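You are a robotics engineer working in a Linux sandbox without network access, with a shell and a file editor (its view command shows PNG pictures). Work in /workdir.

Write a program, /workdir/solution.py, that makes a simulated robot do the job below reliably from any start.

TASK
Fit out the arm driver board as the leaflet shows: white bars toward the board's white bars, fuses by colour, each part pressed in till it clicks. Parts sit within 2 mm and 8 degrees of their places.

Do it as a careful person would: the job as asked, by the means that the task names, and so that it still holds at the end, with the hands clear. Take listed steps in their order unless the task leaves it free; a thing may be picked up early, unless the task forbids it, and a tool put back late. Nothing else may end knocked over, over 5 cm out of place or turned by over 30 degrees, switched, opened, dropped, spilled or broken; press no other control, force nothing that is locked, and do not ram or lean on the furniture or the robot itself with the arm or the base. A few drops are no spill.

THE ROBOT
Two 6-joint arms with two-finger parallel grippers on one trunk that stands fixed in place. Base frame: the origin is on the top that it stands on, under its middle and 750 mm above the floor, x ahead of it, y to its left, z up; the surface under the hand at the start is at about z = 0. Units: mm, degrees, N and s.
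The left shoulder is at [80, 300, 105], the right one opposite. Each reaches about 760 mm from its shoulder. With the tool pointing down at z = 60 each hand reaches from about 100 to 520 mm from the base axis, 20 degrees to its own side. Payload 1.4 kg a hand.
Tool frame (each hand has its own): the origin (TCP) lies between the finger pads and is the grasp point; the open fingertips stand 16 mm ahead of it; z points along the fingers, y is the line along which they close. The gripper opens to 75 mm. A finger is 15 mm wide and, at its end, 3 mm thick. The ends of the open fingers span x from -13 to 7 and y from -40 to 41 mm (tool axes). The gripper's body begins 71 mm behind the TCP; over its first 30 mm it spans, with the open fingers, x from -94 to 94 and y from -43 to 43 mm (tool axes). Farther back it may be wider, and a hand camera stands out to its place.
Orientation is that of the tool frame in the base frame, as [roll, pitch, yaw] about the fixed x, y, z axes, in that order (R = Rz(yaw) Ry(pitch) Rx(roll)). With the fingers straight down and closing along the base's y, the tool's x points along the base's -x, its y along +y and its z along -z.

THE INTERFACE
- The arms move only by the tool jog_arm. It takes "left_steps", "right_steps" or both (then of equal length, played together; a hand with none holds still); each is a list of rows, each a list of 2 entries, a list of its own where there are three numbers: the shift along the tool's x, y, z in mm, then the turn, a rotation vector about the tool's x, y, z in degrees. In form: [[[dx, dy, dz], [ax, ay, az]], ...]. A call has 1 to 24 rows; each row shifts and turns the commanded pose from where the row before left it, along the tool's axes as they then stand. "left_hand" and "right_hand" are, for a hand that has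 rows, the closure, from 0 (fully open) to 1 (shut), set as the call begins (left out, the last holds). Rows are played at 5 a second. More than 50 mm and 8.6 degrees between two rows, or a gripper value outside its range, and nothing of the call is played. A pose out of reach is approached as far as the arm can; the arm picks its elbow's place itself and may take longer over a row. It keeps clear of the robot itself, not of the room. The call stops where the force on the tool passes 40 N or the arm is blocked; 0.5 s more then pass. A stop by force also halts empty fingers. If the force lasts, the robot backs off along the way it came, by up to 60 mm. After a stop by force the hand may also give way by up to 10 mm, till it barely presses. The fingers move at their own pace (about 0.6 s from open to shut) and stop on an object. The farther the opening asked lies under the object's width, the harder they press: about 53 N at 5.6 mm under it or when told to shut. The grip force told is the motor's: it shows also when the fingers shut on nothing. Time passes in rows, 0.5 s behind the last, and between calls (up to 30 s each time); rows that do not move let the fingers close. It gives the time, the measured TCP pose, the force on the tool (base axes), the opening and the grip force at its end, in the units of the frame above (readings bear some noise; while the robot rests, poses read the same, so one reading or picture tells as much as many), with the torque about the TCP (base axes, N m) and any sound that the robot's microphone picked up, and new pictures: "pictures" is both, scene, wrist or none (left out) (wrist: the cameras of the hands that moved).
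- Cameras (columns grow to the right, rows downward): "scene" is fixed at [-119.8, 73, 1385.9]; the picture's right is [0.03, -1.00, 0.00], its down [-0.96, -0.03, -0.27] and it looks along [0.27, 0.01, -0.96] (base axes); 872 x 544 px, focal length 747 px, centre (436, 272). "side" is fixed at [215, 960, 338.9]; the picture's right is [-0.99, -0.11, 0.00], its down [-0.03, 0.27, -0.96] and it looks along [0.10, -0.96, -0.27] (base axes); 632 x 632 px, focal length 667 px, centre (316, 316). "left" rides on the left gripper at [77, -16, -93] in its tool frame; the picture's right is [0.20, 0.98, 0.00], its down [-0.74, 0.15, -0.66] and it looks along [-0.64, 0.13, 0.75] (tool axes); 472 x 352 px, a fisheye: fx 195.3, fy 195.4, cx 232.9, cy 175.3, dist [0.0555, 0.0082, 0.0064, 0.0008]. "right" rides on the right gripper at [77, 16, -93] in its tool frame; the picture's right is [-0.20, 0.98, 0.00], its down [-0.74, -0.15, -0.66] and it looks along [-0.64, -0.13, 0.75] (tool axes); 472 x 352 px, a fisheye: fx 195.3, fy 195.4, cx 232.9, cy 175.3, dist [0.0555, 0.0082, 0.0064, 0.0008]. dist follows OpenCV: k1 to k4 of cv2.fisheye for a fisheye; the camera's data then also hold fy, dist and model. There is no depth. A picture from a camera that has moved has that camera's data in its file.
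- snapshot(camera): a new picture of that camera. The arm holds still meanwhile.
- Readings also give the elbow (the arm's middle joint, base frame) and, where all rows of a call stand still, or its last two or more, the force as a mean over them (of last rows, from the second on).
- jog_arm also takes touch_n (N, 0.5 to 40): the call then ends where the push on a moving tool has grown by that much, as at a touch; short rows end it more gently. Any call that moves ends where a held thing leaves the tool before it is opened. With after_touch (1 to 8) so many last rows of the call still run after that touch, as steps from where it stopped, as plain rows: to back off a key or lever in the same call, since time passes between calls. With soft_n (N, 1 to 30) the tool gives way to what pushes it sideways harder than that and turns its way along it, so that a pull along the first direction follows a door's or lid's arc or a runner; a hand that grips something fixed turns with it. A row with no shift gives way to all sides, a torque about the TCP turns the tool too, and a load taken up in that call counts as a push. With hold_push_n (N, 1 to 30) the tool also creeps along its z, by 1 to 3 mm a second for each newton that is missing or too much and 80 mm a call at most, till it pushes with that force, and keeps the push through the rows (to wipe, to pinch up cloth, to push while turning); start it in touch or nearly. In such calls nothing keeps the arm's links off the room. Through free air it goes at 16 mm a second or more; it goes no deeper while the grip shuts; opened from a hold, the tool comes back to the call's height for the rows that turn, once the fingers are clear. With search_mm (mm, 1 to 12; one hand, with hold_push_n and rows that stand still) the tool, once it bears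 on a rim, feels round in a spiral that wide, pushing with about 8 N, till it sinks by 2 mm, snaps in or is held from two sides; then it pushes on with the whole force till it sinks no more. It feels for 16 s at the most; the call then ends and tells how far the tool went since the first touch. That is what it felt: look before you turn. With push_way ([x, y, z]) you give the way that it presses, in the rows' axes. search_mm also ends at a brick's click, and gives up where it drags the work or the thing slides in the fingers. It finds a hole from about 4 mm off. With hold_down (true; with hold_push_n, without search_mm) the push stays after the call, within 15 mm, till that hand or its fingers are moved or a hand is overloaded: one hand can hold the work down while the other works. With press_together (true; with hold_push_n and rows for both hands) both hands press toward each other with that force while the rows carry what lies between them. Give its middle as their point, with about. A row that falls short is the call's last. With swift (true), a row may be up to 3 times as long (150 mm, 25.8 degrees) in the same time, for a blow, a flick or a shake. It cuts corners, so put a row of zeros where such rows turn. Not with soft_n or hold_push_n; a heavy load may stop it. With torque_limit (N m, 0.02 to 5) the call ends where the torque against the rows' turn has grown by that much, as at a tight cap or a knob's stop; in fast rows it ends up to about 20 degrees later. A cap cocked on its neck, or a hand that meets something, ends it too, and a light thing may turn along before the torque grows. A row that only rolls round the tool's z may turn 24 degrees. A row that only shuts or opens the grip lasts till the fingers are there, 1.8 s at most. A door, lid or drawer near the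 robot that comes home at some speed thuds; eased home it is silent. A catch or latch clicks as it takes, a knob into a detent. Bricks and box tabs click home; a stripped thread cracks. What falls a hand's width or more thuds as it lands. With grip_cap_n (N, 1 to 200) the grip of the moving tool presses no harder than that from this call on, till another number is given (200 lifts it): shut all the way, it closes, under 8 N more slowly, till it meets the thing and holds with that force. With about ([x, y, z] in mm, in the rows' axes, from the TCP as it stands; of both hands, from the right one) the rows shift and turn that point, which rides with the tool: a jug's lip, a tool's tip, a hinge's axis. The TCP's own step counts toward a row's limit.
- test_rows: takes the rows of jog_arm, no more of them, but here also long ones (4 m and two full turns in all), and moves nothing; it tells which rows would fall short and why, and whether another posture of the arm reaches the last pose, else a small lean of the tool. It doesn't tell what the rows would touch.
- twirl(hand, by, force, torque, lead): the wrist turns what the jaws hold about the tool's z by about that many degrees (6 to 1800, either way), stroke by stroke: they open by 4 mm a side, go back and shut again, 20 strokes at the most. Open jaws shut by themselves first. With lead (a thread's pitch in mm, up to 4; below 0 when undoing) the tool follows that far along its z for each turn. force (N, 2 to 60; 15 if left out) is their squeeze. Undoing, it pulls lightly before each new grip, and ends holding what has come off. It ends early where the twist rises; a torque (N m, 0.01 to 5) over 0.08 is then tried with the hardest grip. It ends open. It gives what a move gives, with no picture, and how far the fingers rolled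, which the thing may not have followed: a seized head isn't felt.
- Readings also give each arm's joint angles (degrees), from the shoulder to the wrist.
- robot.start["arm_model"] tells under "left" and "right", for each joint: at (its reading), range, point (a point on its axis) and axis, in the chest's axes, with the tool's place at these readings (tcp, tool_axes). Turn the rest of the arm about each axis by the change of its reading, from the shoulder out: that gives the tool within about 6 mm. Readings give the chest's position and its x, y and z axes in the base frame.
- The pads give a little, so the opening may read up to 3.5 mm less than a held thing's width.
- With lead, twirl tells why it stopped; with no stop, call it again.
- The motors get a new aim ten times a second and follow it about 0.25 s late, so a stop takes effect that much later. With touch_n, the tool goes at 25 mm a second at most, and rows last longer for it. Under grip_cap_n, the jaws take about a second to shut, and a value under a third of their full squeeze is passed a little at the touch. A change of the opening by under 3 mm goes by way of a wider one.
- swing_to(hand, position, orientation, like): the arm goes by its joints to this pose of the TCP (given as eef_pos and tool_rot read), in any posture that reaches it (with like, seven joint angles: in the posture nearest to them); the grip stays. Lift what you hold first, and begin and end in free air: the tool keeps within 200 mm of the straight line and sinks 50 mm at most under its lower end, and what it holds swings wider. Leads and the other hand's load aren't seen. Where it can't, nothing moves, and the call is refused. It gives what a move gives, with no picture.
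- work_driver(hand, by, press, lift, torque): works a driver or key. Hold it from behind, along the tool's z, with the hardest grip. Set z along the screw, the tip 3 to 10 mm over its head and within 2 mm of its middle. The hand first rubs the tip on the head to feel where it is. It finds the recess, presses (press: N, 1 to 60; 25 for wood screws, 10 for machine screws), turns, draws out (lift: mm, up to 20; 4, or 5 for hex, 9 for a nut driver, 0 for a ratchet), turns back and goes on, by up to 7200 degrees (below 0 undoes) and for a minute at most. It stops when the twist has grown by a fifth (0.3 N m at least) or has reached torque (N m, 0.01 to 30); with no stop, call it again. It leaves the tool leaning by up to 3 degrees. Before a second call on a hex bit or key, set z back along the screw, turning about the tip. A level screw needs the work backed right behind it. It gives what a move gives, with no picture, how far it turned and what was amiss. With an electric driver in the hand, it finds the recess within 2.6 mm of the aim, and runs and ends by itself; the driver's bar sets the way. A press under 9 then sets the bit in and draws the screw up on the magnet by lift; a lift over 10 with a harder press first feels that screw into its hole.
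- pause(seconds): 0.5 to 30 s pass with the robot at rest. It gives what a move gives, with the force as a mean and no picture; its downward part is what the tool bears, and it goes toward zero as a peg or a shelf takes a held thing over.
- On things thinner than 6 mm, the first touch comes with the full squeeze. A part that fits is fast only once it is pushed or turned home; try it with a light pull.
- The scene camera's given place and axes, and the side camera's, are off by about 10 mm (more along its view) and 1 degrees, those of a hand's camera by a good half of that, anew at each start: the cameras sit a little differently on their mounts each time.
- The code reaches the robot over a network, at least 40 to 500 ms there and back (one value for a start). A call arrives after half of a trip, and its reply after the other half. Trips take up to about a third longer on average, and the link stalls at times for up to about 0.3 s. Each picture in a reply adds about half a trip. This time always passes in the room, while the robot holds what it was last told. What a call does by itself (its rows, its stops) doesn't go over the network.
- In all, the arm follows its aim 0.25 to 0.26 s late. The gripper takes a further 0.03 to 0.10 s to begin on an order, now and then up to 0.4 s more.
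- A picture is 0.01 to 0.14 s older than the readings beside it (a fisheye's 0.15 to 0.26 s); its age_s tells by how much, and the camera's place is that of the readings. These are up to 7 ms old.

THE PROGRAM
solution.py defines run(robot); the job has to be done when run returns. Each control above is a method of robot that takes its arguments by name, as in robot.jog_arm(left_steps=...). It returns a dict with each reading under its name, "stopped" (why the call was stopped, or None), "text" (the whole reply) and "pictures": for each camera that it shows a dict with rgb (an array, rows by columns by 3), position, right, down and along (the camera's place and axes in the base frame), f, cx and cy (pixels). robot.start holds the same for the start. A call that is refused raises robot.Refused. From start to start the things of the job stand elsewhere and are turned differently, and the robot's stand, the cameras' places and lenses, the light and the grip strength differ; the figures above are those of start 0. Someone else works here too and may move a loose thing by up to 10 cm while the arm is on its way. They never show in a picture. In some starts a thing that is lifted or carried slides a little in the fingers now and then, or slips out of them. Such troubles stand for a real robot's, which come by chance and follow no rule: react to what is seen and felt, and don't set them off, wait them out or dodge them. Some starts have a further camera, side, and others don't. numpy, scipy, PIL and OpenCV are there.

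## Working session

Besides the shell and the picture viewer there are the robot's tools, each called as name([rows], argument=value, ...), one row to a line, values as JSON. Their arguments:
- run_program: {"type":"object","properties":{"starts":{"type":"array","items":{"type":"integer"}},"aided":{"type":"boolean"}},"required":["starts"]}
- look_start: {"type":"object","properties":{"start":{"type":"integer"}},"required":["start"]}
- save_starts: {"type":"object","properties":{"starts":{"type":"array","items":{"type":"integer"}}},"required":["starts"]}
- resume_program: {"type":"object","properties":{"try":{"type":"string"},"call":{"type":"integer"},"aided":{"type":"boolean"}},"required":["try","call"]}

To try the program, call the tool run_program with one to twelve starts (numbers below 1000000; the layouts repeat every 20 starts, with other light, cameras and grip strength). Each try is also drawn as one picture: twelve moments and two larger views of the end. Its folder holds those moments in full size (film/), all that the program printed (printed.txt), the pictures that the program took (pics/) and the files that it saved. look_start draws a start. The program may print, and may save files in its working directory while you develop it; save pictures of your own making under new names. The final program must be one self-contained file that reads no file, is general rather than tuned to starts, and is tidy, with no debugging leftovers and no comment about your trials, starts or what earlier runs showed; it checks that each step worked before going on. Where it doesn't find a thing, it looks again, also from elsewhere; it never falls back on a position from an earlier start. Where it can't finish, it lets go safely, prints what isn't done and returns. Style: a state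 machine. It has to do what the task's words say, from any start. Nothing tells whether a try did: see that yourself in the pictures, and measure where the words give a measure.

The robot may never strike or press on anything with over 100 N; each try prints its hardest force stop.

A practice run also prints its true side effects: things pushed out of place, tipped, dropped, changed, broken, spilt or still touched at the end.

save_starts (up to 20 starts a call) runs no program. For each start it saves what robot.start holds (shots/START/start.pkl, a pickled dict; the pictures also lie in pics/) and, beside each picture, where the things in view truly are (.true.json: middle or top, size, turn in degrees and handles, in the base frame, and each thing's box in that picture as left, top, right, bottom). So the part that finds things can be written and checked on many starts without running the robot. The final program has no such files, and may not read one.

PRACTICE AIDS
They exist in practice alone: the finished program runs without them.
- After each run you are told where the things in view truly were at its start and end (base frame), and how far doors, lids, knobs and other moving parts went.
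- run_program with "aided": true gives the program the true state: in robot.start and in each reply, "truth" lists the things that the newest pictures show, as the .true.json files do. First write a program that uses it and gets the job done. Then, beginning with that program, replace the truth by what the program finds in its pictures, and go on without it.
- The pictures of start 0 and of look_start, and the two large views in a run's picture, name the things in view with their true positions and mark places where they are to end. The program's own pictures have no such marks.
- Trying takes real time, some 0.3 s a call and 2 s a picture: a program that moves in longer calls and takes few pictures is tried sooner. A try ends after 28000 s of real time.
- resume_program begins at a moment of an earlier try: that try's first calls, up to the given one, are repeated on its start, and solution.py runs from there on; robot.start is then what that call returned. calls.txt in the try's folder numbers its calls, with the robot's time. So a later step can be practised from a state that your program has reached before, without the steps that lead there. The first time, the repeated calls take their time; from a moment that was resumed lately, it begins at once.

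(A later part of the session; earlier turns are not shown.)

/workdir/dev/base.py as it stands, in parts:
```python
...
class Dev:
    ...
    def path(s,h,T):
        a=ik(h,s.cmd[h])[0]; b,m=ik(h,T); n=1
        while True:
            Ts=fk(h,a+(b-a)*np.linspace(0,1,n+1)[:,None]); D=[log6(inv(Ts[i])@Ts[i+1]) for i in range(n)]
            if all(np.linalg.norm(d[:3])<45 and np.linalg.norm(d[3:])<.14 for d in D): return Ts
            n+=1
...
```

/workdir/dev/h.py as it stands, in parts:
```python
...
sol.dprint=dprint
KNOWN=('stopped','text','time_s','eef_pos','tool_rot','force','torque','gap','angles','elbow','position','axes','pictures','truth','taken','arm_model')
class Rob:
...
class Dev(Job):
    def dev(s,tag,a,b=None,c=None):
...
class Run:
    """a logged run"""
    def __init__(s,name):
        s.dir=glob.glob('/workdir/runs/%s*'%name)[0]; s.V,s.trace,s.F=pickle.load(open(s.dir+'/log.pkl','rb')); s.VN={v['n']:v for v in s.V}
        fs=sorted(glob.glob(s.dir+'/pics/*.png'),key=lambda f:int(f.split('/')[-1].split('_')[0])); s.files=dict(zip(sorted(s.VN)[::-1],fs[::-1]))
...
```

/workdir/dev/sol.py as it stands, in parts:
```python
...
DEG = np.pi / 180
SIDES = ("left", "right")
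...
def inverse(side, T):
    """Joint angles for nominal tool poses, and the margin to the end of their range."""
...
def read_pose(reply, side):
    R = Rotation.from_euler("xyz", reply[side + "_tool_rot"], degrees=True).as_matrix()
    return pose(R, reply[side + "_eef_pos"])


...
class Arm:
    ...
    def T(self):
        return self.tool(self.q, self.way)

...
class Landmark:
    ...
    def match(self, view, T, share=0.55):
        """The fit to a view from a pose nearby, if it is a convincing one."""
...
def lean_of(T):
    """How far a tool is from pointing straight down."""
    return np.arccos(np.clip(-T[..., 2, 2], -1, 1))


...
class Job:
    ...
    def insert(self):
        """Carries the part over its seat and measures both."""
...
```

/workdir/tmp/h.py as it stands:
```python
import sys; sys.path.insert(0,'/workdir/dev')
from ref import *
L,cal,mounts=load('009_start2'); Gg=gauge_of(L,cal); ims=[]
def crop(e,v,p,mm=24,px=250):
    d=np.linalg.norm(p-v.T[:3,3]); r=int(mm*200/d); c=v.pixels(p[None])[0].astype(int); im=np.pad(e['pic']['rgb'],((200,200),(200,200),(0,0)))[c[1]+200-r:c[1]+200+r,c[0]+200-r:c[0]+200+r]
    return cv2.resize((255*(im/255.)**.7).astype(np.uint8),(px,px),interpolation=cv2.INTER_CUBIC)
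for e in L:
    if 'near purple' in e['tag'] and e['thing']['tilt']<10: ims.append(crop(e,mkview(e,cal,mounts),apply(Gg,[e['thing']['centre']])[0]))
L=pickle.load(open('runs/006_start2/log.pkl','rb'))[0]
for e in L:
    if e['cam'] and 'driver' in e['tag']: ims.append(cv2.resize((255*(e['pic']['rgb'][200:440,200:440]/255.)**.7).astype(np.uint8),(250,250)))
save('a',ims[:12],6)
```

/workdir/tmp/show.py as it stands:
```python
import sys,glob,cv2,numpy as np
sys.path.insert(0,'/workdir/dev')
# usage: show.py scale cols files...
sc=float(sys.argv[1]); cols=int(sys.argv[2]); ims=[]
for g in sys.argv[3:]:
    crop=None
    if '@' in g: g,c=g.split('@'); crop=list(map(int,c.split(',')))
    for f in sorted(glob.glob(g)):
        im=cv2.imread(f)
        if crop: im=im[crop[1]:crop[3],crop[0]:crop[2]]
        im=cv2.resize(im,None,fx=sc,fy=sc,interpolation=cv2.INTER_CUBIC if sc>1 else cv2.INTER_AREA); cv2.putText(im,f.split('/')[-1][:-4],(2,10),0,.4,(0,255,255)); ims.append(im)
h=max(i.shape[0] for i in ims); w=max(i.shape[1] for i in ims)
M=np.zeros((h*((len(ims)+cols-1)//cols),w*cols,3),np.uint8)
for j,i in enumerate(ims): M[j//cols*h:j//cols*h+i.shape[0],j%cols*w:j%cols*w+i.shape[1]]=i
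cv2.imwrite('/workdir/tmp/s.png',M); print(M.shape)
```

View /workdir/tmp/s.png

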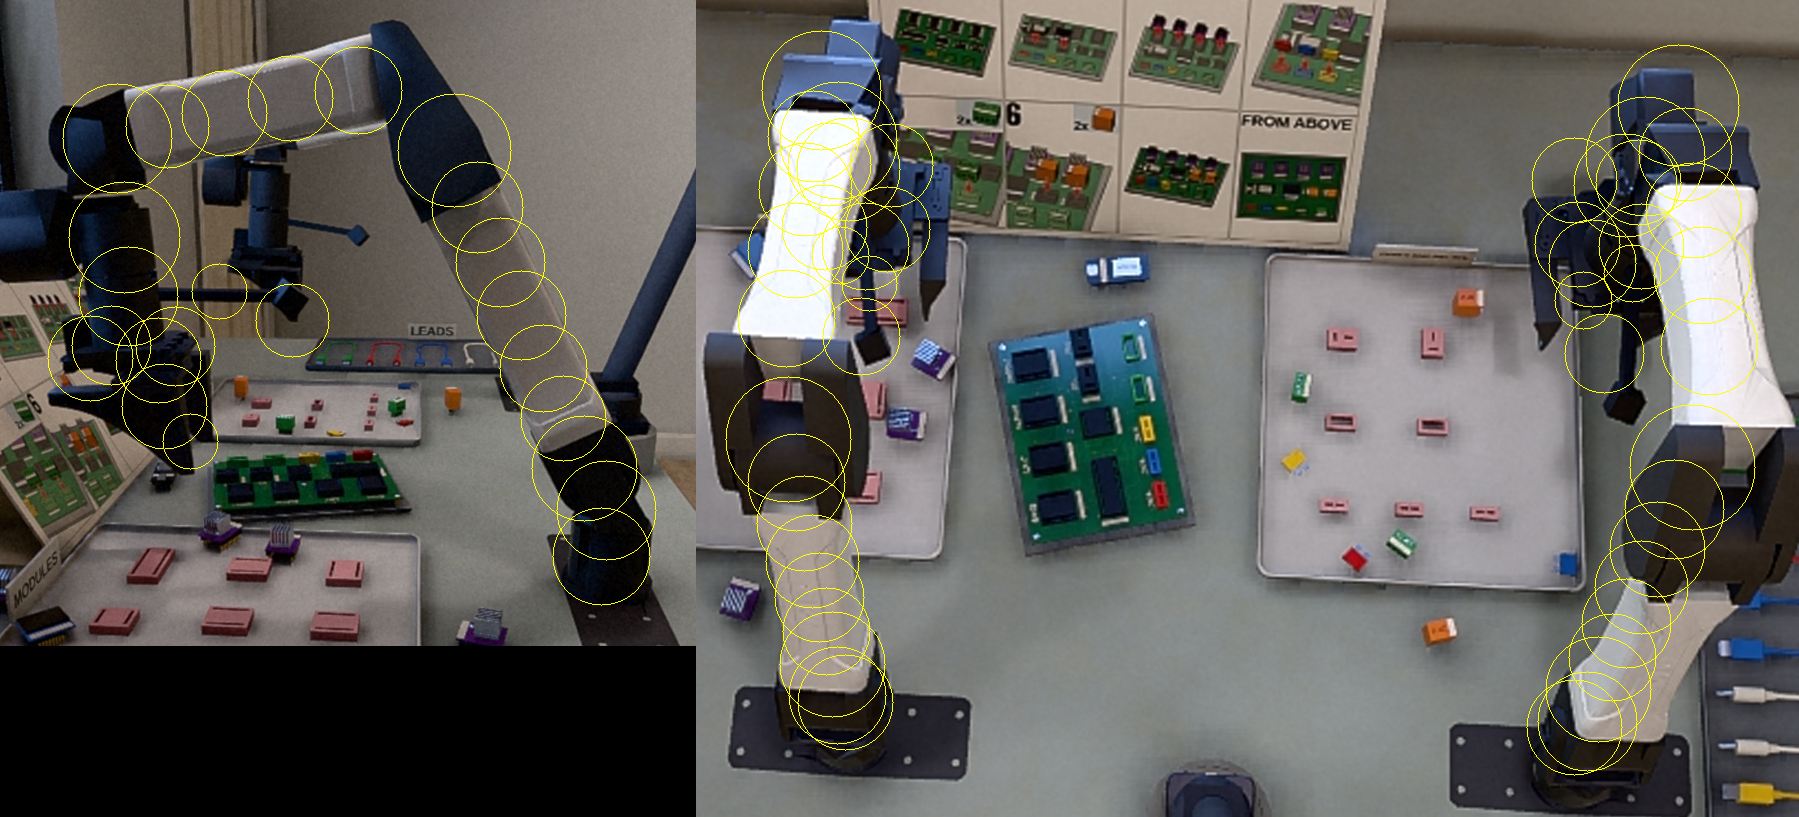

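```bash
cd /workdir; grep -h seated runs/021*/dev.txt | cut -c1-90 | awk '{printf "%s%s", $0, (NR%2?" | ":"\n")}' | sed 's/seated //g; s/   */ /g' | cut -c1-170; echo; sed -n '/^\[59 /,/^\[94 /p' runs/021_start12/dev.txt | cut -c1-120 | grep -v '^\[' | head -48
```

```text
 49 d[-0.16 0.1 -0.72 0.64 0.84 -0.06] ag 0.68 ex 1343 | 48 d[ 0.24 -0.26 -1.12 -0.37 0.97 -0.04] ag 0.82 ex 1276
 131 d[ 0.52 0.14 -0.79 -0.12 0.2 -0.34] ag 0.79 ex 1492 | 190 d[-0.01 0.05 -0.78 0.13 -0.49 -0.84] ag 0.69 ex 487
 286 d[ 0.26 0.02 -0.65 -1.53 -0.41 -0.89] ag 0.83 ex 712 | 335 d[-0.02 -0.04 -0.18 -0.74 -0.07 0.64] ag 0.76 ex 725
 376 d[-0.03 0.01 0.37 -2.49 -0.25 0.03] ag 0.80 ex 756 | 462 d[ 0.27 -0.08 1.37 0.1 -0.93 0.68] ag 0.61 ex 127
 524 d[-0.29 -0.37 0.19 -0.36 -0.75 0.42] ag 0.66 ex 222 | 563 d[-0.35 -0.46 2.24 -1.34 -0.05 0.79] ag 0.69 ex 192
 584 d[-0.05 -0.9 1. -1.37 -0.55 -2.16] ag 0.83 ex 648 | 606 d[ 0.6 -0.22 0.24 -0.77 -0.49 0.51] ag 0.81 ex 663
 644 d[-0.17 -0.35 0.13 -0.21 -0.18 -0.92] ag 0.85 ex 590 | 114 d[-0. -0.37 -1.27 -1.29 0.96 -0.15] ag 0.88 ex 819
 204 d[ 0.88 0.25 0.55 -0.17 -0.75 -0.31] ag 0.91 ex 1341 | 230 d[-0.45 0.8 -0.46 0.9 0.21 0.23] ag 0.62 ex 441
 275 d[ 0.25 -0.05 -0.67 0.69 -1.48 0.48] ag 0.77 ex 643 | 303 d[-0.41 -0.25 -0.37 -0.72 -0.47 -0.23] ag 0.84 ex 683
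 373 d[ 0.05 -0.09 -0.47 0.33 -2.12 0.81] ag 0.80 ex 566 | 434 d[ 0.53 -0.4 0.3 0.39 -1.25 -0.55] ag 0.64 ex 149
 68 d[ 0.21 0.18 -0.56 1.57 0.75 1.09] ag 0.64 ex 999 | 126 d[ 0.06 0.6 -0.82 2.68 -0.65 0.61] ag 0.73 ex 1384
 153 d[ 0.47 0.02 -1.25 -3.87 -1.32 0.01] ag 0.78 ex 669 | 192 d[-0.27 -0.63 -0.41 -0.77 -0.82 0.21] ag 0.81 ex 479
 213 d[ 0.49 -0.09 0.79 -0.97 0.49 -1.03] ag 0.57 ex 568 | 262 d[ 0. 0.17 -0.36 -0.32 1. -0.05] ag 0.79 ex 592
 135 d[ 0.57 0.47 0. 0.77 -1.55 0.05] ag 0.85 ex 1635 | 197 d[-0.02 -0.19 -1.24 0.06 -0.2 -0.22] ag 0.88 ex 1198
 227 d[ 0.09 -0.01 0.17 -4.97 -0.07 0.86] ag 0.83 ex 747 | 250 d[ 0.11 -0.45 0.19 -2.1 -0.19 0.49] ag 0.73 ex 646
 289 d[-0.26 -0.13 0.5 -3.53 0.44 1.25] ag 0.83 ex 677 | 315 d[ 0.33 -0.46 -0.28 -2.24 0.54 0.23] ag 0.82 ex 776
 402 d[-0.2 -0.33 0.6 0.31 0.3 -1.06] ag 0.60 ex 147 | 438 d[-0.51 -0.36 0.75 -1.05 0.23 -0.29] ag 0.56 ex 193
 490 d[ 0.32 -0.14 0.7 -1.18 0.86 1.25] ag 0.71 ex 210 | 512 d[-0.33 -0.46 1.61 -0.62 -0.18 -0.83] ag 0.86 ex 716
 566 d[ 0.38 0.02 -0.42 2.47 0.58 -0.75] ag 0.74 ex 606 | 605 d[-0.26 -0.49 -0.35 -0.35 0.48 -0.35] ag 0.85 ex 737

   60 lookout 1005, best 3.30, at [ 10.76 101.37 144.08]
   61 board d[-1.15  0.33 -0.33 -0.01  0.39  0.1 ] ag 0.50 ex 1571
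   62 watch d[ 0.29 -0.24 -1.3  -1.08  0.19 -0.55] ag 0.61 ex 1826
   62 held d[ 0.7  -0.04  0.47 -0.05 -0.5   0.4 ] ag 0.54 ex 977
   62 offset [ 1.75  1.26 12.39  0.48 -0.13 -0.03]
      trim [-2.14  1.78 -0.25]
      trim [-2.08  0.32 -0.38]
      trim [-0.72 -0.93 -0.24]
      trim [ 0.09 -1.15 -0.25]
      trim [ 0.62 -0.65 -0.2 ]
   67 low [-0.68  0.46  5.23 -0.13 -0.13  0.28]
   68 push 18 N, offset [ 1.82  0.86  2.48 -0.12 -0.92  0.06] force [-1.8, -2.6, 18.7]
   69 board d[ 3.28 -0.18 -1.95 -0.25 -0.77  0.13] ag 0.47 ex 1163
   70 watch NONE
   70 held d[ 0.39 -0.01  0.14 -0.31 -0.03  0.14] ag 0.42 ex 612
   70 offset [-0.78  1.03  5.3  -0.26 -0.19  0.12]
   71 push 0 N, offset [-3.32  1.04  8.25 -0.35  0.81  0.1 ] force [-0.2, -1.0, 0.9]
   ** 71 it did not click
   73 board d[-3.73 -1.36  0.92 -0.32  1.17 -0.16] ag 0.49 ex 1191
   74 watch d[ 0.39  1.02 -0.3  -0.3  -0.44 -0.62] ag 0.55 ex 1376
   74 held d[-0.98 -0.2  -0.4  -0.99  0.73  0.04] ag 0.53 ex 913
   74 offset [ 0.96  3.51 10.35  0.27  0.37  0.21]
      trim [-0.19  2.58 -0.66]
      trim [-0.48  0.86 -0.82]
      trim [-0.54  0.42 -0.81]
   77 low [-0.42 -0.19  5.16 -0.85  0.49  0.86]
   78 push 18 N, offset [ 2.38  0.02  2.07 -1.17 -0.21  0.74] force [-2.1, -4.9, 18.9]
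   79 board d[ 4.9   0.63 -0.77  0.33 -1.53 -0.28] ag 0.48 ex 1263
   80 watch NONE
   80 held d[ 1.3  -0.03  0.6   0.21 -0.15  0.02] ag 0.40 ex 644
   80 offset [-0.76 -0.8   4.98 -1.36  1.06  1.1 ]
   81 push 0 N, offset [-3.83  0.33  8.35 -1.3   2.17  0.99] force [-1.2, -2.0, 0.7]
   ** 81 it did not click
   83 board d[-4.44  0.53  1.16 -0.04  1.58  0.53] ag 0.48 ex 1225
   84 watch d[-0.11 -0.59 -0.16 -0.55 -0.61 -1.24] ag 0.56 ex 1122
   84 held d[-0.77  0.17 -0.37  0.7   0.61  0.22] ag 0.53 ex 944
   84 offset [ 2.81  2.13  8.12  1.5  -0.08 -0.12]
      trim [-1.02  2.46 -0.23]
      trim [-1.4   0.36  0.04]
      trim [ 0.16 -0.84  0.17]
      trim [ 0.6  -0.94  0.14]
      trim [ 0.67 -0.32  0.28]
   89 low [ 0.12  0.41  5.77  1.15  0.12 -0.27]
   90 push 18 N, offset [ 2.82  0.29  2.53  0.56 -0.59 -0.33] force [-1.4, -1.0, 18.1]
   91 board d[ 3.25 -0.59 -1.34  0.14 -1.2  -0.1 ] ag 0.47 ex 1195
   92 watch NONE
   92 held d[ 0.86 -0.02  0.37 -0.13 -0.34 -0.14] ag 0.45 ex 666
   92 offset [ 0.53  0.56  5.28  0.2   0.47 -0.42]
```

```bash
cd /workdir; python3 tmp/show.py 1.7 1 runs/021_start12/m/061_board.png runs/021_start12/m/062_watch.png; cp tmp/s.png tmp/s1.png; python3 tmp/show.py 3 2 runs/021_start12/m/06[27]_held.png runs/021_start12/m/070_held.png; python3 - <<'EOF'
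import cv2,numpy as np
a,b=cv2.imread('/workdir/tmp/s1.png'),cv2.imread('/workdir/tmp/s.png'); W=max(a.shape[1],b.shape[1])
cv2.imwrite('/workdir/tmp/s.png',np.vstack([np.pad(x,((0,0),(0,W-x.shape[1]),(0,0))) for x in (a,b)]))
EOF
```

```text
(530, 1574, 3)
(252, 852, 3)
```

View /workdir/tmp/s.png

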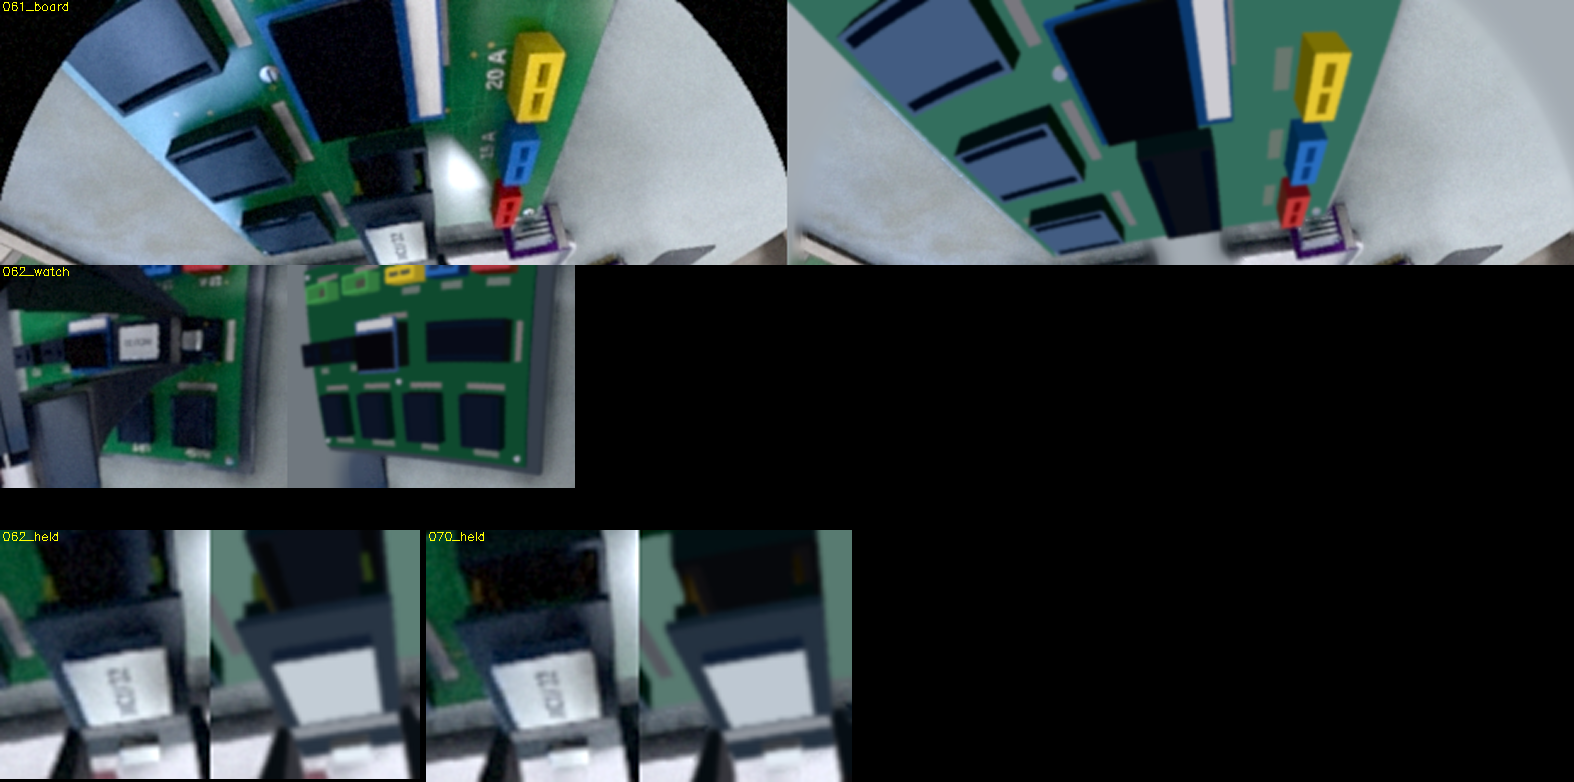

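```bash
cd /workdir; export OMP_NUM_THREADS=1; sed -i "s#glob.glob('/workdir/runs/%s\*'%name)\[0\]#min(glob.glob('/workdir/runs/%s*'%name),key=len)#" dev/h.py; cat > tmp/a3.py <<'EOF'
import sys,re; sys.path.insert(0,'dev')
from h import *
rows=[]
for d in sys.argv[1:]:
    R=Run(d); T={n:(k,r) for n,name,k,r in R.trace}
    for l in open(R.dir+'/dev.txt'):
        m=re.match(r'\s+(\d+) low \[(.*)\]',l)
        if not m: continue
        n=int(m[1]); low=np.array(m[2].split(),float); k,r=T[n]; side=[x for x in SIDES if x+'_steps' in k][0]
        q0,q1,q2=(inverse(side,read_pose(T[i][1],side))[0] if i in T else np.zeros(6) for i in (n-1,n,n+1))
        rows.append(np.r_[n,low[:3],(q1-q0)/DEG,(q2-q1)/DEG,lean_of(read_pose(r,side))/DEG])
A=np.array(rows); print(len(A))
print('lower dq rms',np.sqrt((A[:,4:10]**2).mean(0)),'share>0.1',(abs(A[:,4:10])>0.1).mean(0))
print('push  dq rms',np.sqrt((A[:,10:16]**2).mean(0)),'mean',A[:,10:16].mean(0))
print('low rms',np.sqrt((A[:,1:3]**2).mean(0)))
for r in A[np.linalg.norm(A[:,1:3],axis=1)>1.9]: print('%4d'%r[0],r[1:4].round(1),r[4:10].round(2),'lean %.0f'%r[16])
EOF
python3 tmp/a3.py 021_start12 021_start8 021_start6 021_start4 021_start1
```

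```text
75
lower dq rms [0.07 1.16 0.14 0.24 0.21 0.13] share>0.1 [0.16 1.   0.33 0.64 0.51 0.24]
push  dq rms [3.68 0.88 3.03 4.08 0.64 7.15] mean [-0.45  0.75 -0.29  0.4  -0.11 -0.84]
low rms [0.9  1.07]
 167 [1.9 3.1 4.3] [ 0.04  1.63  0.08 -0.6  -0.03 -0.06] lean 14
 219 [2.1 0.9 5.8] [-0.    0.67 -0.08 -0.14 -0.26  0.06] lean 11
 269 [-0.3 -2.   4.6] [-0.03  0.75  0.04  0.22 -0.08  0.05] lean 10
 320 [ 0.6 -2.4  4.2] [ 0.07  1.41 -0.23  0.65 -0.07 -0.06] lean 9
 356 [-2.1 -1.5  5.8] [-0.07  1.18  0.18  0.33  0.08  0.03] lean 18
 371 [-1.  -1.8  5.5] [-0.08  1.07 -0.03  0.21  0.01  0.02] lean 19
 544 [ 1.9 -2.   6.1] [-0.15  2.87  0.22  0.18  0.1   0.31] lean 3
 633 [ 1.9 -1.2  7.6] [ 0.02  1.87  0.31  0.02 -0.22 -0.1 ] lean 7
 177 [ 2.3 -2.3  3.8] [ 0.13  0.91  0.13  0.33 -0.16 -0.07] lean 27
 358 [-0.9  2.   5. ] [-0.07  0.91  0.15 -0.51  0.44  0.04] lean 4
  81 [-0.4  2.4  5. ] [ 0.12  1.37  0.03 -0.28  0.1  -0.09] lean 3
```

```bash
cd /workdir; f(){ awk -v a=$2 -v b=$3 '/^\[/{n=substr($1,2)+0} n>=a&&n<=b' runs/021_start$1/dev.txt | grep -v 'trim' | cut -c1-${5:-150} | sed 's/ cpu.*real [0-9]*//' | head -$4; }; f 6 262 271 16; echo ======; f 8 27 94 70
```

```text
[262 693s] choose driver
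[262 693s] locate red fuse
   measure red fuse [ 176.47 -295.17    3.09] ag 0.65 ex 567 col 0.40 tilt 87
   measure blue fuse [ 257.94 -348.95    4.59] ag 0.67 ex 456 col 0.19 tilt 87
[265 707s] decide red fuse
   plan 8.7 down[163.  23.] | r w19 g12 c1.0 p[  0. -14.   9.] z[0. 1. 0.] | r w19 g12 c1.0 p[  0. -14.   9.] z[0. 1. 0.]
[265 707s] pick red fuse
   266 hover d[-0.03 -0.73  0.85  0.87 -1.5  -0.98] ag 0.78 ex 270
   269 at d[-0.8   1.8  -1.28  0.32  0.09  0.9 ]
   270 grip gap 18.2 of 18.8, error [ 0.77 -0.    1.3  -0.   -0.09 -0.  ]
   271 held d[ 1.26 -4.76 -0.51  2.55 -0.89 -6.74] ag 0.31 ex 69 | slid d[ 1.04 -1.07 -0.09 -0.94 -0.23  0.64] ex 80
[271 729s] route red fuse
   plan NONE
   ** 271 no way to its seat as it is held
[271 729s] let_go red fuse
   ** 271 let_go: no place to put it down
======
[27 111s] choose 
[27 111s] locate display
   measure display [ 440.12 -104.64    5.11] ag 0.87 ex 1582 col 0.46 tilt 0
[32 156s] decide display
   plan 0.3 seat[ 3. -6.] | r w34 g12 c0.3 p[ 0. -1. 24.] z[ 0.  0. -1.] | r w34 g7 c0.0 p[ 0. -1. 24.] z[ 0.  0. -1.]
[32 156s] pick display
   33 hover d[ 1.22  0.1  -2.15 -0.27  1.07  0.53] ag 0.95 ex 1802
   36 at d[-0.71  0.12  1.31  0.06  0.07  0.46]
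   37 grip gap 0.0 of 33.8, error [ 0.71 -0.   -1.3  -0.   -0.07 -0.  ]
   ** 37 the fingers stopped at 0.0 mm, not at 33.8 mm
[39 170s] locate display
   measure display [ 447.58 -102.05   17.48] ag 0.02 ex -58 col -0.51 tilt 71
   ** 42 it is not where it was
[42 180s] search display
     relay [ 410.04 -348.     18.38] 225
     relay [ 305.6  -255.78   20.15] 196
     plug [ 171.38 -159.23   13.75] 230
     plug [ 479.89 -444.16   15.9 ] 143
     yellow fuse [ 218.67 -365.51    5.9 ] 91
     blue fuse [ 144.37 -449.87    3.65] 122
     red fuse [ 293.08 -394.04    3.27] 155
     driver [151.24  13.28  12.59] 138
     driver [386.62  83.92  16.01] 124
     driver [165.45  97.43  12.85] 106
     driver [399.3  147.15  18.28] 99
     processor [295.23 275.95  13.84] 379
     blue fuse [ 447.09 -194.23   12.97] 5
[46 192s] choose display
   ** 46 none is in sight
[46 192s] survey display
     relay [ 411.4  -349.27   18.18] 240
     relay [ 306.15 -255.9    20.4 ] 213
     plug [ 170.94 -158.79   13.49] 224
     plug [ 481.5  -446.92   14.68] 123
     yellow fuse [ 219.14 -365.36    5.52] 78
     blue fuse [ 143.66 -450.14    0.86] 64
     red fuse [ 294.58 -395.51    2.64] 148
     driver [399.64 147.36  16.96] 114
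     driver [166.36  98.2   13.88] 110
     driver [387.19  83.3   15.83] 79
     driver [152.45  13.91  13.08] 67
     processor [296.48 274.75  16.56] 358
     display [ 439.54 -198.32    5.32] 347
[73 297s] choose display
[73 297s] locate display
   measure display [ 437.88 -197.78    5.33] ag 0.68 ex 1105 col 0.07 tilt 1
   ** 78 it is not where it was
[78 343s] search display
     relay [ 411.54 -349.11   18.18] 240
     plug [ 170.94 -158.79   13.49] 224
     plug [ 481.72 -446.7    14.68] 123
     yellow fuse [ 219.29 -365.37    5.52] 78
     blue fuse [ 143.66 -450.14    0.86] 64
     red fuse [ 294.76 -395.45    2.64] 148
     driver [399.64 147.36  16.96] 114
     driver [166.36  98.2   13.88] 110
     driver [387.19  83.3   15.83] 79
     driver [152.45  13.91  13.08] 67
     processor [296.48 274.75  16.56] 358
     relay [ 304.78 -255.61   19.96] 247
     blue fuse [ 448.57 -197.86   19.94] 17
[84 367s] choose display
[84 367s] locate processor
   measure processor [295.93 275.3   13.96] ag 0.94 ex 3026 col 0.59 tilt 2
[87 390s] decide processor
   plan 2.8 seat[-56.  -6.] | l w55 g12 c1.0 p[ 0. -1. 24.] z[ 0.  0. -1.] | l w55 g7 c1.8 p[ 0. -1. 24.] z[ 0.  0. -1.]
[87 390s] pick processor
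   88 hover d[-0.9  -1.11  1.49 -0.76  1.37  0.45] ag 0.91 ex 2161
   91 at d[ 1.37  0.59  0.63 -0.29  0.27  0.25]
   92 grip gap 54.7 of 55.0, error [-1.37 -0.   -0.64  0.   -0.27 -0.  ]
```

```bash
cd /workdir; f(){ awk -v a=$2 -v b=$3 '/^\[/{n=substr($1,2)+0} n>=a&&n<=b' runs/021_start$1/dev.txt | grep -v 'trim' | grep -v '^     [a-z]' | cut -c1-${5:-150} | sed 's/ cpu.*real [0-9]*//' | head -$4; }; f 12 377 475 80 135; python3 tmp/show.py 4 4 runs/021_start6/m/266_hover.png runs/021_start6/m/271_held.png runs/021_start12/m/4{0,1}*_{offered,held}.png runs/021_start12/m/46*_hover.png runs/021_start4/m/38*_hover.png
```

```text
[380 1014s] search red fuse
[384 1033s] choose red fuse
[384 1033s] locate red fuse
   measure red fuse [ 225.64 -223.02    6.03] ag 0.57 ex 263 col 0.13 tilt 88
   measure yellow fuse [ 236.66 -174.18    6.12] ag 0.63 ex 322 col 0.47 tilt 87
   measure blue fuse [ 240.14 -290.94    4.99] ag 0.75 ex 481 col 0.53 tilt 86
[387 1049s] decide red fuse
   plan 6.2 hand[197. 112. 186.] | r w18 g12 c1.2 p[ 0. 13.  6.] z[ 0.  -0.9  0.5] | l w4 g7 c0.7 p[-4.  0. 27.] z[ 0.3  0.  -1. ]
[387 1049s] pick red fuse
   ! 388 right hand out of reach, approached as far as the arm can : row 4 (row 4: the arm would meet the robot's body; short by 5.0 mm
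   ** 388 pick: out of reach
[388 1053s] recover red fuse
[391 1058s] choose red fuse
[391 1058s] locate red fuse
   measure red fuse [ 224.23 -221.55    5.37] ag 0.74 ex 548 col 0.93 tilt 87
   measure yellow fuse [ 235.5  -172.71    4.89] ag 0.73 ex 423 col 0.62 tilt 86
   measure blue fuse [ 237.61 -289.38    4.66] ag 0.59 ex 448 col 0.75 tilt 85
[393 1067s] decide red fuse
   plan 6.0 hand[240.   7. 226.] | r w18 g12 c1.3 p[ 0. 14.  5.] z[ 0.  -1.   0.3] | l w4 g7 c0.7 p[-4.  0. 27.] z[ 0.3  0.  -1. ]
[393 1067s] pick red fuse
   394 hover d[-0.33 -0.5   2.81  3.87  0.17  0.51] ag 0.67 ex 311
   397 at d[-2.22  0.56 -1.36 -0.24 -0.08 -0.48]
   398 grip gap 18.0 of 18.4, error [ 2.23 -0.    1.35  0.    0.08  0.  ]
   399 held d[-0.34  1.49 -0.99 -2.92  0.63 -0.46] ag 0.80 ex 474
[399 1083s] route red fuse
   plan 5.3 hand[178.  74. 201.] | r w18 g0 c0.0 p[ 0. 14.  9.] z[ 0.  -1.   0.2] | l w4 g7 c0.7 p[ 4.  0. 27.] z[-0.3  0.  -1. ]
[399 1083s] hand_over red fuse
   400 held d[ 0.14 -0.16 -0.05 -3.66 -0.19  0.35] ag 0.69 ex 516
   401 offered d[-1.53  0.35  1.37  0.44 -0.04 -0.83] ag 0.67 ex 206
   402 offered d[-0.    1.03 -0.06 -0.86 -0.33  1.82] ag 0.54 ex 157
   412 at d[ 2.95  3.43 -3.97 -0.23 -0.58 -0.02]
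   413 grip gap 0.0 of 4.5, error [-2.91 -0.    3.98  0.    0.58  0.  ]
   ** 413 the fingers stopped at 0.0 mm, not at 4.5 mm
[416 1117s] route red fuse
   plan 6.6 down[182.  -3.] | r w18 g0 c0.0 p[ 0. 13. 10.] z[-0.  -1.   0.1] | r w18 g12 c0.0 p[ 0. 13. 10.] z[-0.  -1.   0.1]
[416 1117s] set_down red fuse
   418 held d[-0.02 -0.53  0.27  1.12 -0.26  0.2 ] ag 0.37 ex 361
[422 1137s] locate red fuse
   measure red fuse [173.06   3.16   2.9 ] ag 0.73 ex 509 col 0.30 tilt 86
[424 1143s] decide red fuse
   plan 4.4 hand[254.  17. 168.] | l w18 g12 c0.2 p[  0. -14.   8.] z[0. 1. 0.] | r w4 g7 c0.7 p[ 4.  0. 27.] z[-0.3  0.  -1. ]
[424 1143s] pick red fuse
   427 hover d[ 1.43  0.58 -4.44 -1.85 -1.08  0.84] ag 0.89 ex 381
   431 at d[-0.42 -0.2  -2.4  -0.02 -0.37 -0.24]
   432 grip gap 17.1 of 18.4, error [0.43 0.   2.4  0.   0.37 0.  ]
   433 held d[ 0.2   0.42 -0.78 -0.3   1.05  0.61] ag 0.66 ex 294
[433 1167s] route red fuse
   plan 4.0 hand[200.  57. 197.] | l w18 g0 c0.0 p[ -1. -16.   8.] z[ 0.  1. -0.] | r w4 g7 c0.4 p[-4.  0. 25.] z[ 0.3  0.  -1. ]
[433 1167s] hand_over red fuse
   434 held d[-0.   -0.23  0.11  0.15 -0.02  0.34] ag 0.57 ex 243
   436 offered d[ 0.18 -3.83  0.12  1.31 -0.59  1.1 ] ag 0.68 ex 189
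   437 offered d[0.43 0.04 0.2  1.02 0.13 0.42] ag 0.44 ex 157
   445 at d[ 0.73 -1.7  -3.14  1.06 -0.   -0.08]
   446 grip gap 4.4 of 4.5, error [-0.73  0.    3.11 -0.    0.    0.  ]
   449 held d[-2.05 -0.57  1.22  0.81  1.32 -2.52] ag 0.68 ex 215
[449 1204s] route red fuse
   plan 0.5 seat[-72. -48.] | r w4 g0 c0.0 p[-4.  1. 26.] z[ 0.3 -0.  -1. ] | r w4 g7 c0.5 p[-4.  1. 26.] z[ 0.3 -0.  -1. ]
[449 1204s] insert red fuse
   451 board d[-0.1  -0.47  0.39  0.19 -0.56 -0.28] ag 0.73 ex 7029
   451 held d[-0.13 -0.05 -0.    0.16  0.22 -0.2 ] ag 0.59 ex 137
[451 1213s] post_watcher red fuse
   452 lookout 853, best 2.15, at [  1.62 149.62 124.48]
[452 1217s] align red fuse
   453 board d[-1.51  0.98 -0.18  0.55  0.36  0.05] ag 0.65 ex 7035
   454 watch d[ 0.63 -1.84 -1.14 -0.82 -0.13 -0.14] ag 0.77 ex 7064
   454 held d[-0.04  0.16  0.15  0.04 -0.68  0.15] ag 0.65 ex 118
   454 offset [-0.74 -1.44 13.47 -0.04 -1.21 -0.12]
   457 low [ 0.93  0.07  6.94  0.47 -0.98 -0.13]
[457 1226s] press red fuse
   ! 458 heard : snap
   458 push 18 N, offset [-2.09 -0.52 -1.22  0.7   0.42 -0.26] force [0.2, 0.6, 17.0]
   459 push 0 N, offset [-1.21 -1.82  1.17  0.63 -0.18 -0.58] force [-1.6, -1.9, -0.4]
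[459 1231s] release red fuse
   461 board d[ 2.65 -1.08 -0.61 -0.22 -0.49 -0.37] ag 0.74 ex 7417
   462 watch d[-1.61 -0.47 -0.83 -0.57  0.22  0.24] ag 0.78 ex 8801
   462 seated d[ 0.27 -0.08  1.37  0.1  -0.93  0.68] ag 0.61 ex 127
[462 1236s] choose red fuse
[462 1236s] locate blue fuse
   measure blue fuse [ 237.32 -288.83    5.85] ag 0.73 ex 431 col 0.95 tilt 84
[465 1248s] decide blue fuse
(368, 1504, 3)
```

View /workdir/tmp/s.png

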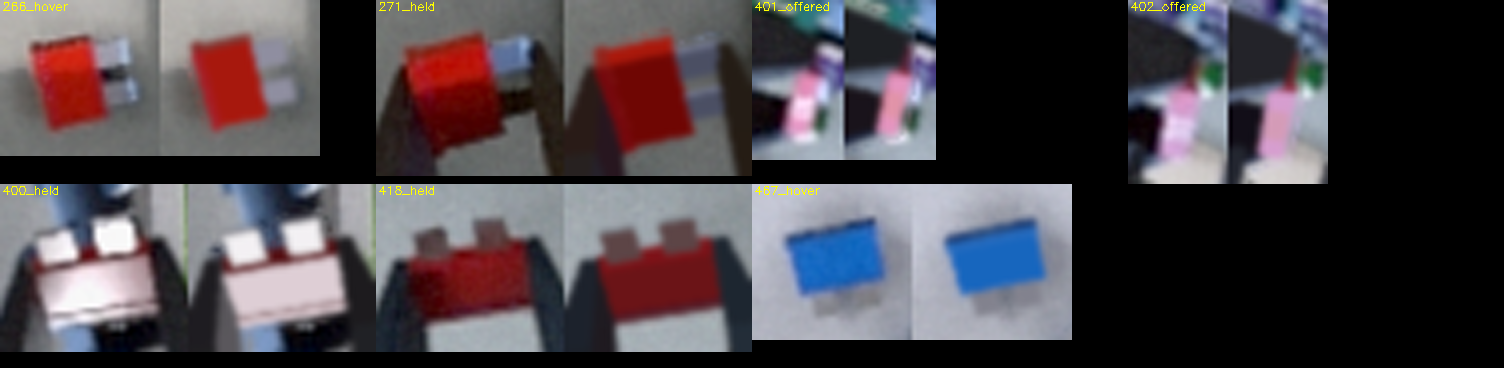

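```bash
cd /workdir; grep -A10 '402 offered' runs/021_start12/dev.txt | tr -s ' ' | tr '\n' ';'; echo; grep -A9 '437 offered' runs/021_start12/dev.txt| tr -s ' ' | tr '\n' ';'; echo; grep -h ' at d' runs/021*/dev.txt | sed 's/.*d\[//; s/\]//' | awk '{printf "%.1f %.1f %.1f; ",$1,$2,$3}'; echo; f(){ awk -v a=$2 -v b=$3 '/^\[/{n=substr($1,2)+0} n>=a&&n<=b' runs/021_start$1/dev.txt | grep -v 'trim' | grep -v '^     [a-z]' | cut -c1-${5:-150} | sed 's/ cpu.*real [0-9]*//' | head -$4; };  f 12 465 476 12 135; f 4 376 392 14 135;  f 4 114 118 5;  f 4 286 304 24 130; f 12 337 340 5; f 12 376 381 5
```

```text
 402 offered d[-0. 1.03 -0.06 -0.86 -0.33 1.82] ag 0.54 ex 157; trim [-4.19 -0.07 0.35]; trim [-4.58 0.12 -0.03]; trim [-4.58 -0.01 -0.12]; trim [-4.55 0.11 -0.06]; trim [-5. 0.17 -0.19]; trim [-4.83 0.21 -0.2 ]; trim [-4.94 0.15 -0.31]; trim [-4.94 0.03 -0.4 ]; 412 at d[ 2.95 3.43 -3.97 -0.23 -0.58 -0.02]; 413 grip gap 0.0 of 4.5, error [-2.91 -0. 3.98 0. 0.58 0. ];
 437 offered d[0.43 0.04 0.2 1.02 0.13 0.42] ag 0.44 ex 157; trim [-0.92 -0.13 -0.03]; trim [-0.6 1.16 -0.2 ]; trim [-0.8 2.01 -0.27]; trim [-1.33 0.58 -0.23]; trim [-1.42 -0.01 -0.36]; trim [-1.77 -0.07 -0.33]; trim [-0.3 -0.29 -0.3 ]; 445 at d[ 0.73 -1.7 -3.14 1.06 -0. -0.08]; 446 grip gap 4.4 of 4.5, error [-0.73 0. 3.11 -0. 0. 0. ];
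-0.9 -0.6 0.4; -0.8 -0.5 -0.4; 1.6 -0.1 -1.4; -0.9 0.5 -0.3; -5.2 0.7 -1.5; -1.7 0.4 -1.0; -0.1 0.3 1.3; 0.2 -0.3 0.9; 0.1 -0.6 1.2; 0.8 1.2 1.1; -0.3 -0.6 -0.9; -2.2 0.6 -1.4; 3.0 3.4 -4.0; -0.4 -0.2 -2.4; 0.7 -1.7 -3.1; 0.5 -1.4 -0.4; 0.3 1.8 -1.4; -0.5 -0.5 -0.3; -0.7 0.3 -0.9; 0.2 1.9 0.7; 2.2 -0.5 0.9; 0.5 -0.6 2.4; -3.4 -0.0 -0.6; -0.5 0.8 -0.3; 0.8 0.6 -0.5; 0.3 0.9 -0.5; -0.3 0.2 -0.9; -0.2 0.2 -0.3; 0.2 0.8 -0.0; -0.6 -0.8 -0.3; -2.4 4.0 0.1; -1.0 0.5 -1.3; 2.1 -2.1 -8.0; -0.1 3.6 -2.9; 1.6 -1.7 -2.3; -0.4 -2.1 -1.6; 2.6 2.4 -1.8; -0.1 -0.8 -0.7; 0.5 0.5 0.4; 0.2 -0.5 0.4; 1.5 0.1 -0.1; -1.6 0.4 0.2; -0.1 1.0 3.2; -0.1 0.1 0.7; -0.8 1.8 -1.3; -0.7 0.1 1.3; 1.4 0.6 0.6; 0.5 -0.0 1.2; 1.4 2.2 0.6; 1.4 -0.6 1.2; 0.3 0.5 -0.9; 1.3 0.6 1.2; -0.2 0.1 -0.1; 1.0 -0.6 1.8; 1.8 -1.3 -2.2; -0.8 -0.1 -2.1; -0.3 0.2 -1.7; 1.2 0.3 -2.2; -0.3 0.0 -1.4; -0.5 -0.1 -0.5; 2.2 0.7 -1.4; 1.0 0.5 -0.3; 1.8 -0.9 2.8; -0.3 0.1 1.5; -0.6 0.7 -0.0; -0.4 -0.8 -2.2; -0.5 -0.5 -1.7; 
[465 1248s] decide blue fuse
   plan 5.3 hand[255.  64. 199.] | r w18 g8 c1.0 p[ 0. 14.  9.] z[ 0. -1.  0.] | l w4 g7 c0.3 p[-1.  0. 28.] z[ 0.  0. -1.]
[465 1248s] pick blue fuse
   467 hover d[ 0.08 -0.17 -0.4   2.65  1.27  0.14] ag 0.74 ex 389
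   470 at d[ 0.53 -1.37 -0.41 -0.06  0.01 -0.31]
   471 grip gap 0.0 of 18.4, error [-0.54  0.    0.41  0.   -0.01  0.  ]
   ** 471 the fingers stopped at 0.0 mm, not at 18.4 mm
[473 1267s] locate blue fuse
   measure blue fuse [ 221.45 -273.42   -2.14] ag 0.16 ex 86 col -0.27 tilt 82
   ** 475 it is not where it was
[475 1276s] search blue fuse
[376 1138s] decide red fuse
   plan 7.4 hand[274. 150.  97.] | r w18 g8 c1.8 p[  0. -14.  13.] z[ 0.   1.  -0.3] | l w4 g7 c1.4 p[-4.  0. 27.] z[ 0.3  0.  -1. ]
[376 1138s] pick red fuse
   ! 377 stops so far : 1
   377 hover d[-1.2   2.54 -0.81  1.76 -1.44 -0.78] ag 0.88 ex 253
   ! 378 stops so far : 1
   ! 379 stops so far : 1
   ! 380 stops so far : 1
   ! 381 stops so far : 1
   ! 382 stops so far : 1
   ! 383 stops so far : 1
   ! 384 stops so far : 1
   ! 385 stops so far : 1
   ! 386 stops so far : 1
[114 381s] choose display
[114 381s] locate processor
   ! 115 stops so far : 1
   ! 116 stops so far : 1
   ! 117 stops so far : 1
[288 836s] route driver
   plan 1.7 seat[22. 41.] | r w16 g0 c0.0 p[ 7.  4. 32.] z[-0.5 -0.  -0.9] | r w16 g7 c1.7 p[ 7.  4. 32.] z[-0.5 -0.  -0.9]
[288 836s] insert driver
   ! 289 stops so far : 1
   289 board d[ 0.64  0.39 -0.55  0.07  0.13  0.25] ag 0.48 ex 1714
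   289 held d[ 1.08 -0.25  0.86  0.13  1.88  0.44] ag 0.69 ex 441
[289 841s] post_watcher driver
   ! 290 stops so far : 1
   290 lookout 465, best 2.90, at [-96.49 103.66  60.22]
[290 848s] align driver
   ! 291 stops so far : 1
   291 board NONE
   ** 291 the board has moved
   ! 292 stops so far : 1
[292 854s] route driver
   plan 1.5 seat[22. 41.] | r w16 g0 c0.0 p[ 5.  4. 31.] z[-0.5 -0.  -0.9] | r w16 g7 c1.5 p[ 5.  4. 31.] z[-0.5 -0.  -0.9]
[292 854s] insert driver
   ! 293 stops so far : 1
   ! 294 stops so far : 1
   294 board d[-0.28  0.97 -0.53  0.28  0.25  0.24] ag 0.47 ex 1526
   294 held d[ 0.71 -0.17  0.41 -0.43 -0.29  0.26] ag 0.69 ex 481
[294 861s] post_watcher driver
   ! 295 stops so far : 1
   295 lookout 480, best 2.61, at [-57.72  96.15 137.91]
[338 897s] decide driver
   plan 4.7 hand[ 320. -199.  187.] | l w33 g12 c1.0 p[-10.   0.   9.] z[1.  0.  0.3] | r w17 g7 c0.7 p[ 0. -0. 33.] z[ 0.   0.3 -1. ]
[338 897s] pick driver
   339 hover d[ 4.58  0.66  0.33  1.02  1.75 -0.15] ag 0.13 ex -132
   ** 339 it has moved
[376 996s] choose driver
[376 996s] locate red fuse
   measure red fuse [ 224.79 -221.97    6.54] ag 0.56 ex 346 col 0.03 tilt 87
   ** 380 it is not where it was
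[380 1014s] search red fuse
```

```bash
cd /workdir; export OMP_NUM_THREADS=1; sed -i "s/'taken','arm_model')/'taken','arm_model','so far')/" dev/h.py; cat > tmp/a4.py <<'EOF'
import sys,re; sys.path.insert(0,'dev')
from h import *
R=Run(sys.argv[1]); a,b=map(int,sys.argv[2:4])
for n,name,k,r in R.trace:
    if a<=n<=b:
        side=[x for x in SIDES if x+'_steps' in k]; 
        if not side: print(n,name); continue
        side=side[0]; T=read_pose(r,side); print(n,side[0],len(k[side+'_steps']),(inverse(side,T)[0]/DEG),T[:3,3].round(1),'F',r[side+'_force'],'%.0f'%r[side+'_finger_gap'])
EOF
python3 tmp/a4.py 021_start12 402 412; grep -E ' at d' runs/021*/dev.txt | awk -F'[][]' '{split($2,a," "); if (a[1]^2+a[2]^2+a[3]^2>11) print $1,$2}'
```

```text
402 l 5 [-51.99 -27.52  10.49 -16.48  -1.82  44.6 ] [167.4 103.9 251.5] F [-0.6, -1.9, 3.3] 13
403 l 3 [-53.02 -28.67  14.32 -19.88  -0.72  47.42] [168.5  98.6 240.4] F [2.2, 0.7, 4.7] 13
404 l 4 [-53.53 -28.69  14.41 -19.92  -0.05  47.92] [168.3  98.3 239.9] F [1.7, 1.4, 4.3] 13
405 l 4 [-53.54 -28.69  14.41 -19.92   0.01  48.01] [168.4  98.3 239.9] F [-0.2, 2.1, 2.2] 13
406 l 4 [-53.51 -28.89  14.6  -20.13  -0.07  47.94] [168.3  98.3 239.9] F [1.7, 1.1, 4.4] 13
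407 l 4 [-53.6  -28.98  14.69 -20.12   0.03  48.09] [168.   98.5 239.7] F [1.0, 3.1, 3.5] 13
408 l 4 [-53.61 -28.94  14.67 -20.15   0.04  48.11] [168.1  98.3 239.7] F [0.6, 2.4, 3.2] 13
409 l 4 [-53.66 -28.96  14.71 -20.16   0.12  48.23] [168.1  98.3 239.6] F [1.1, 2.5, 2.5] 13
410 l 4 [-53.67 -28.96  14.71 -20.16   0.19  48.32] [168.2  98.3 239.6] F [0.0, 1.7, 3.8] 13
411 l 4 [-53.51 -28.9   14.71 -20.22   0.15  48.27] [168.9  98.3 239.5] F [-1.1, 2.3, 4.0] 13
412 l 5 [-53.66 -27.    14.67 -20.22   0.31  48.26] [171.4  94.7 232.7] F [-2.3, 2.2, 5.3] 13
runs/021_start12/dev.txt:   56 at d -5.25  0.68 -1.51 -0.18 -1.11 -0.29
runs/021_start12/dev.txt:   412 at d  2.95  3.43 -3.97 -0.23 -0.58 -0.02
runs/021_start12/dev.txt:   445 at d  0.73 -1.7  -3.14  1.06 -0.   -0.08
runs/021_start12/dev.txt:   614 at d -3.38 -0.03 -0.61 -0.2  -0.58 -0.33
runs/021_start4/dev.txt:   286 at d -2.42  4.05  0.11 -0.96 -0.35  0.1 
runs/021_start4/dev.txt:   388 at d  2.07 -2.11 -7.99  0.8   1.58 -0.87
runs/021_start4/dev.txt:   405 at d -0.15  3.64 -2.94 -0.93  0.45 -0.21
runs/021_start4/dev.txt:   457 at d  2.64  2.35 -1.8  -0.91  1.43  0.37
runs/021_start6/dev.txt:   221 at d -0.06  0.96  3.22 -0.12  0.28  0.31
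runs/021_start8/dev.txt:   521 at d  1.8  -0.87  2.78  0.39  0.3  -0.1 
```

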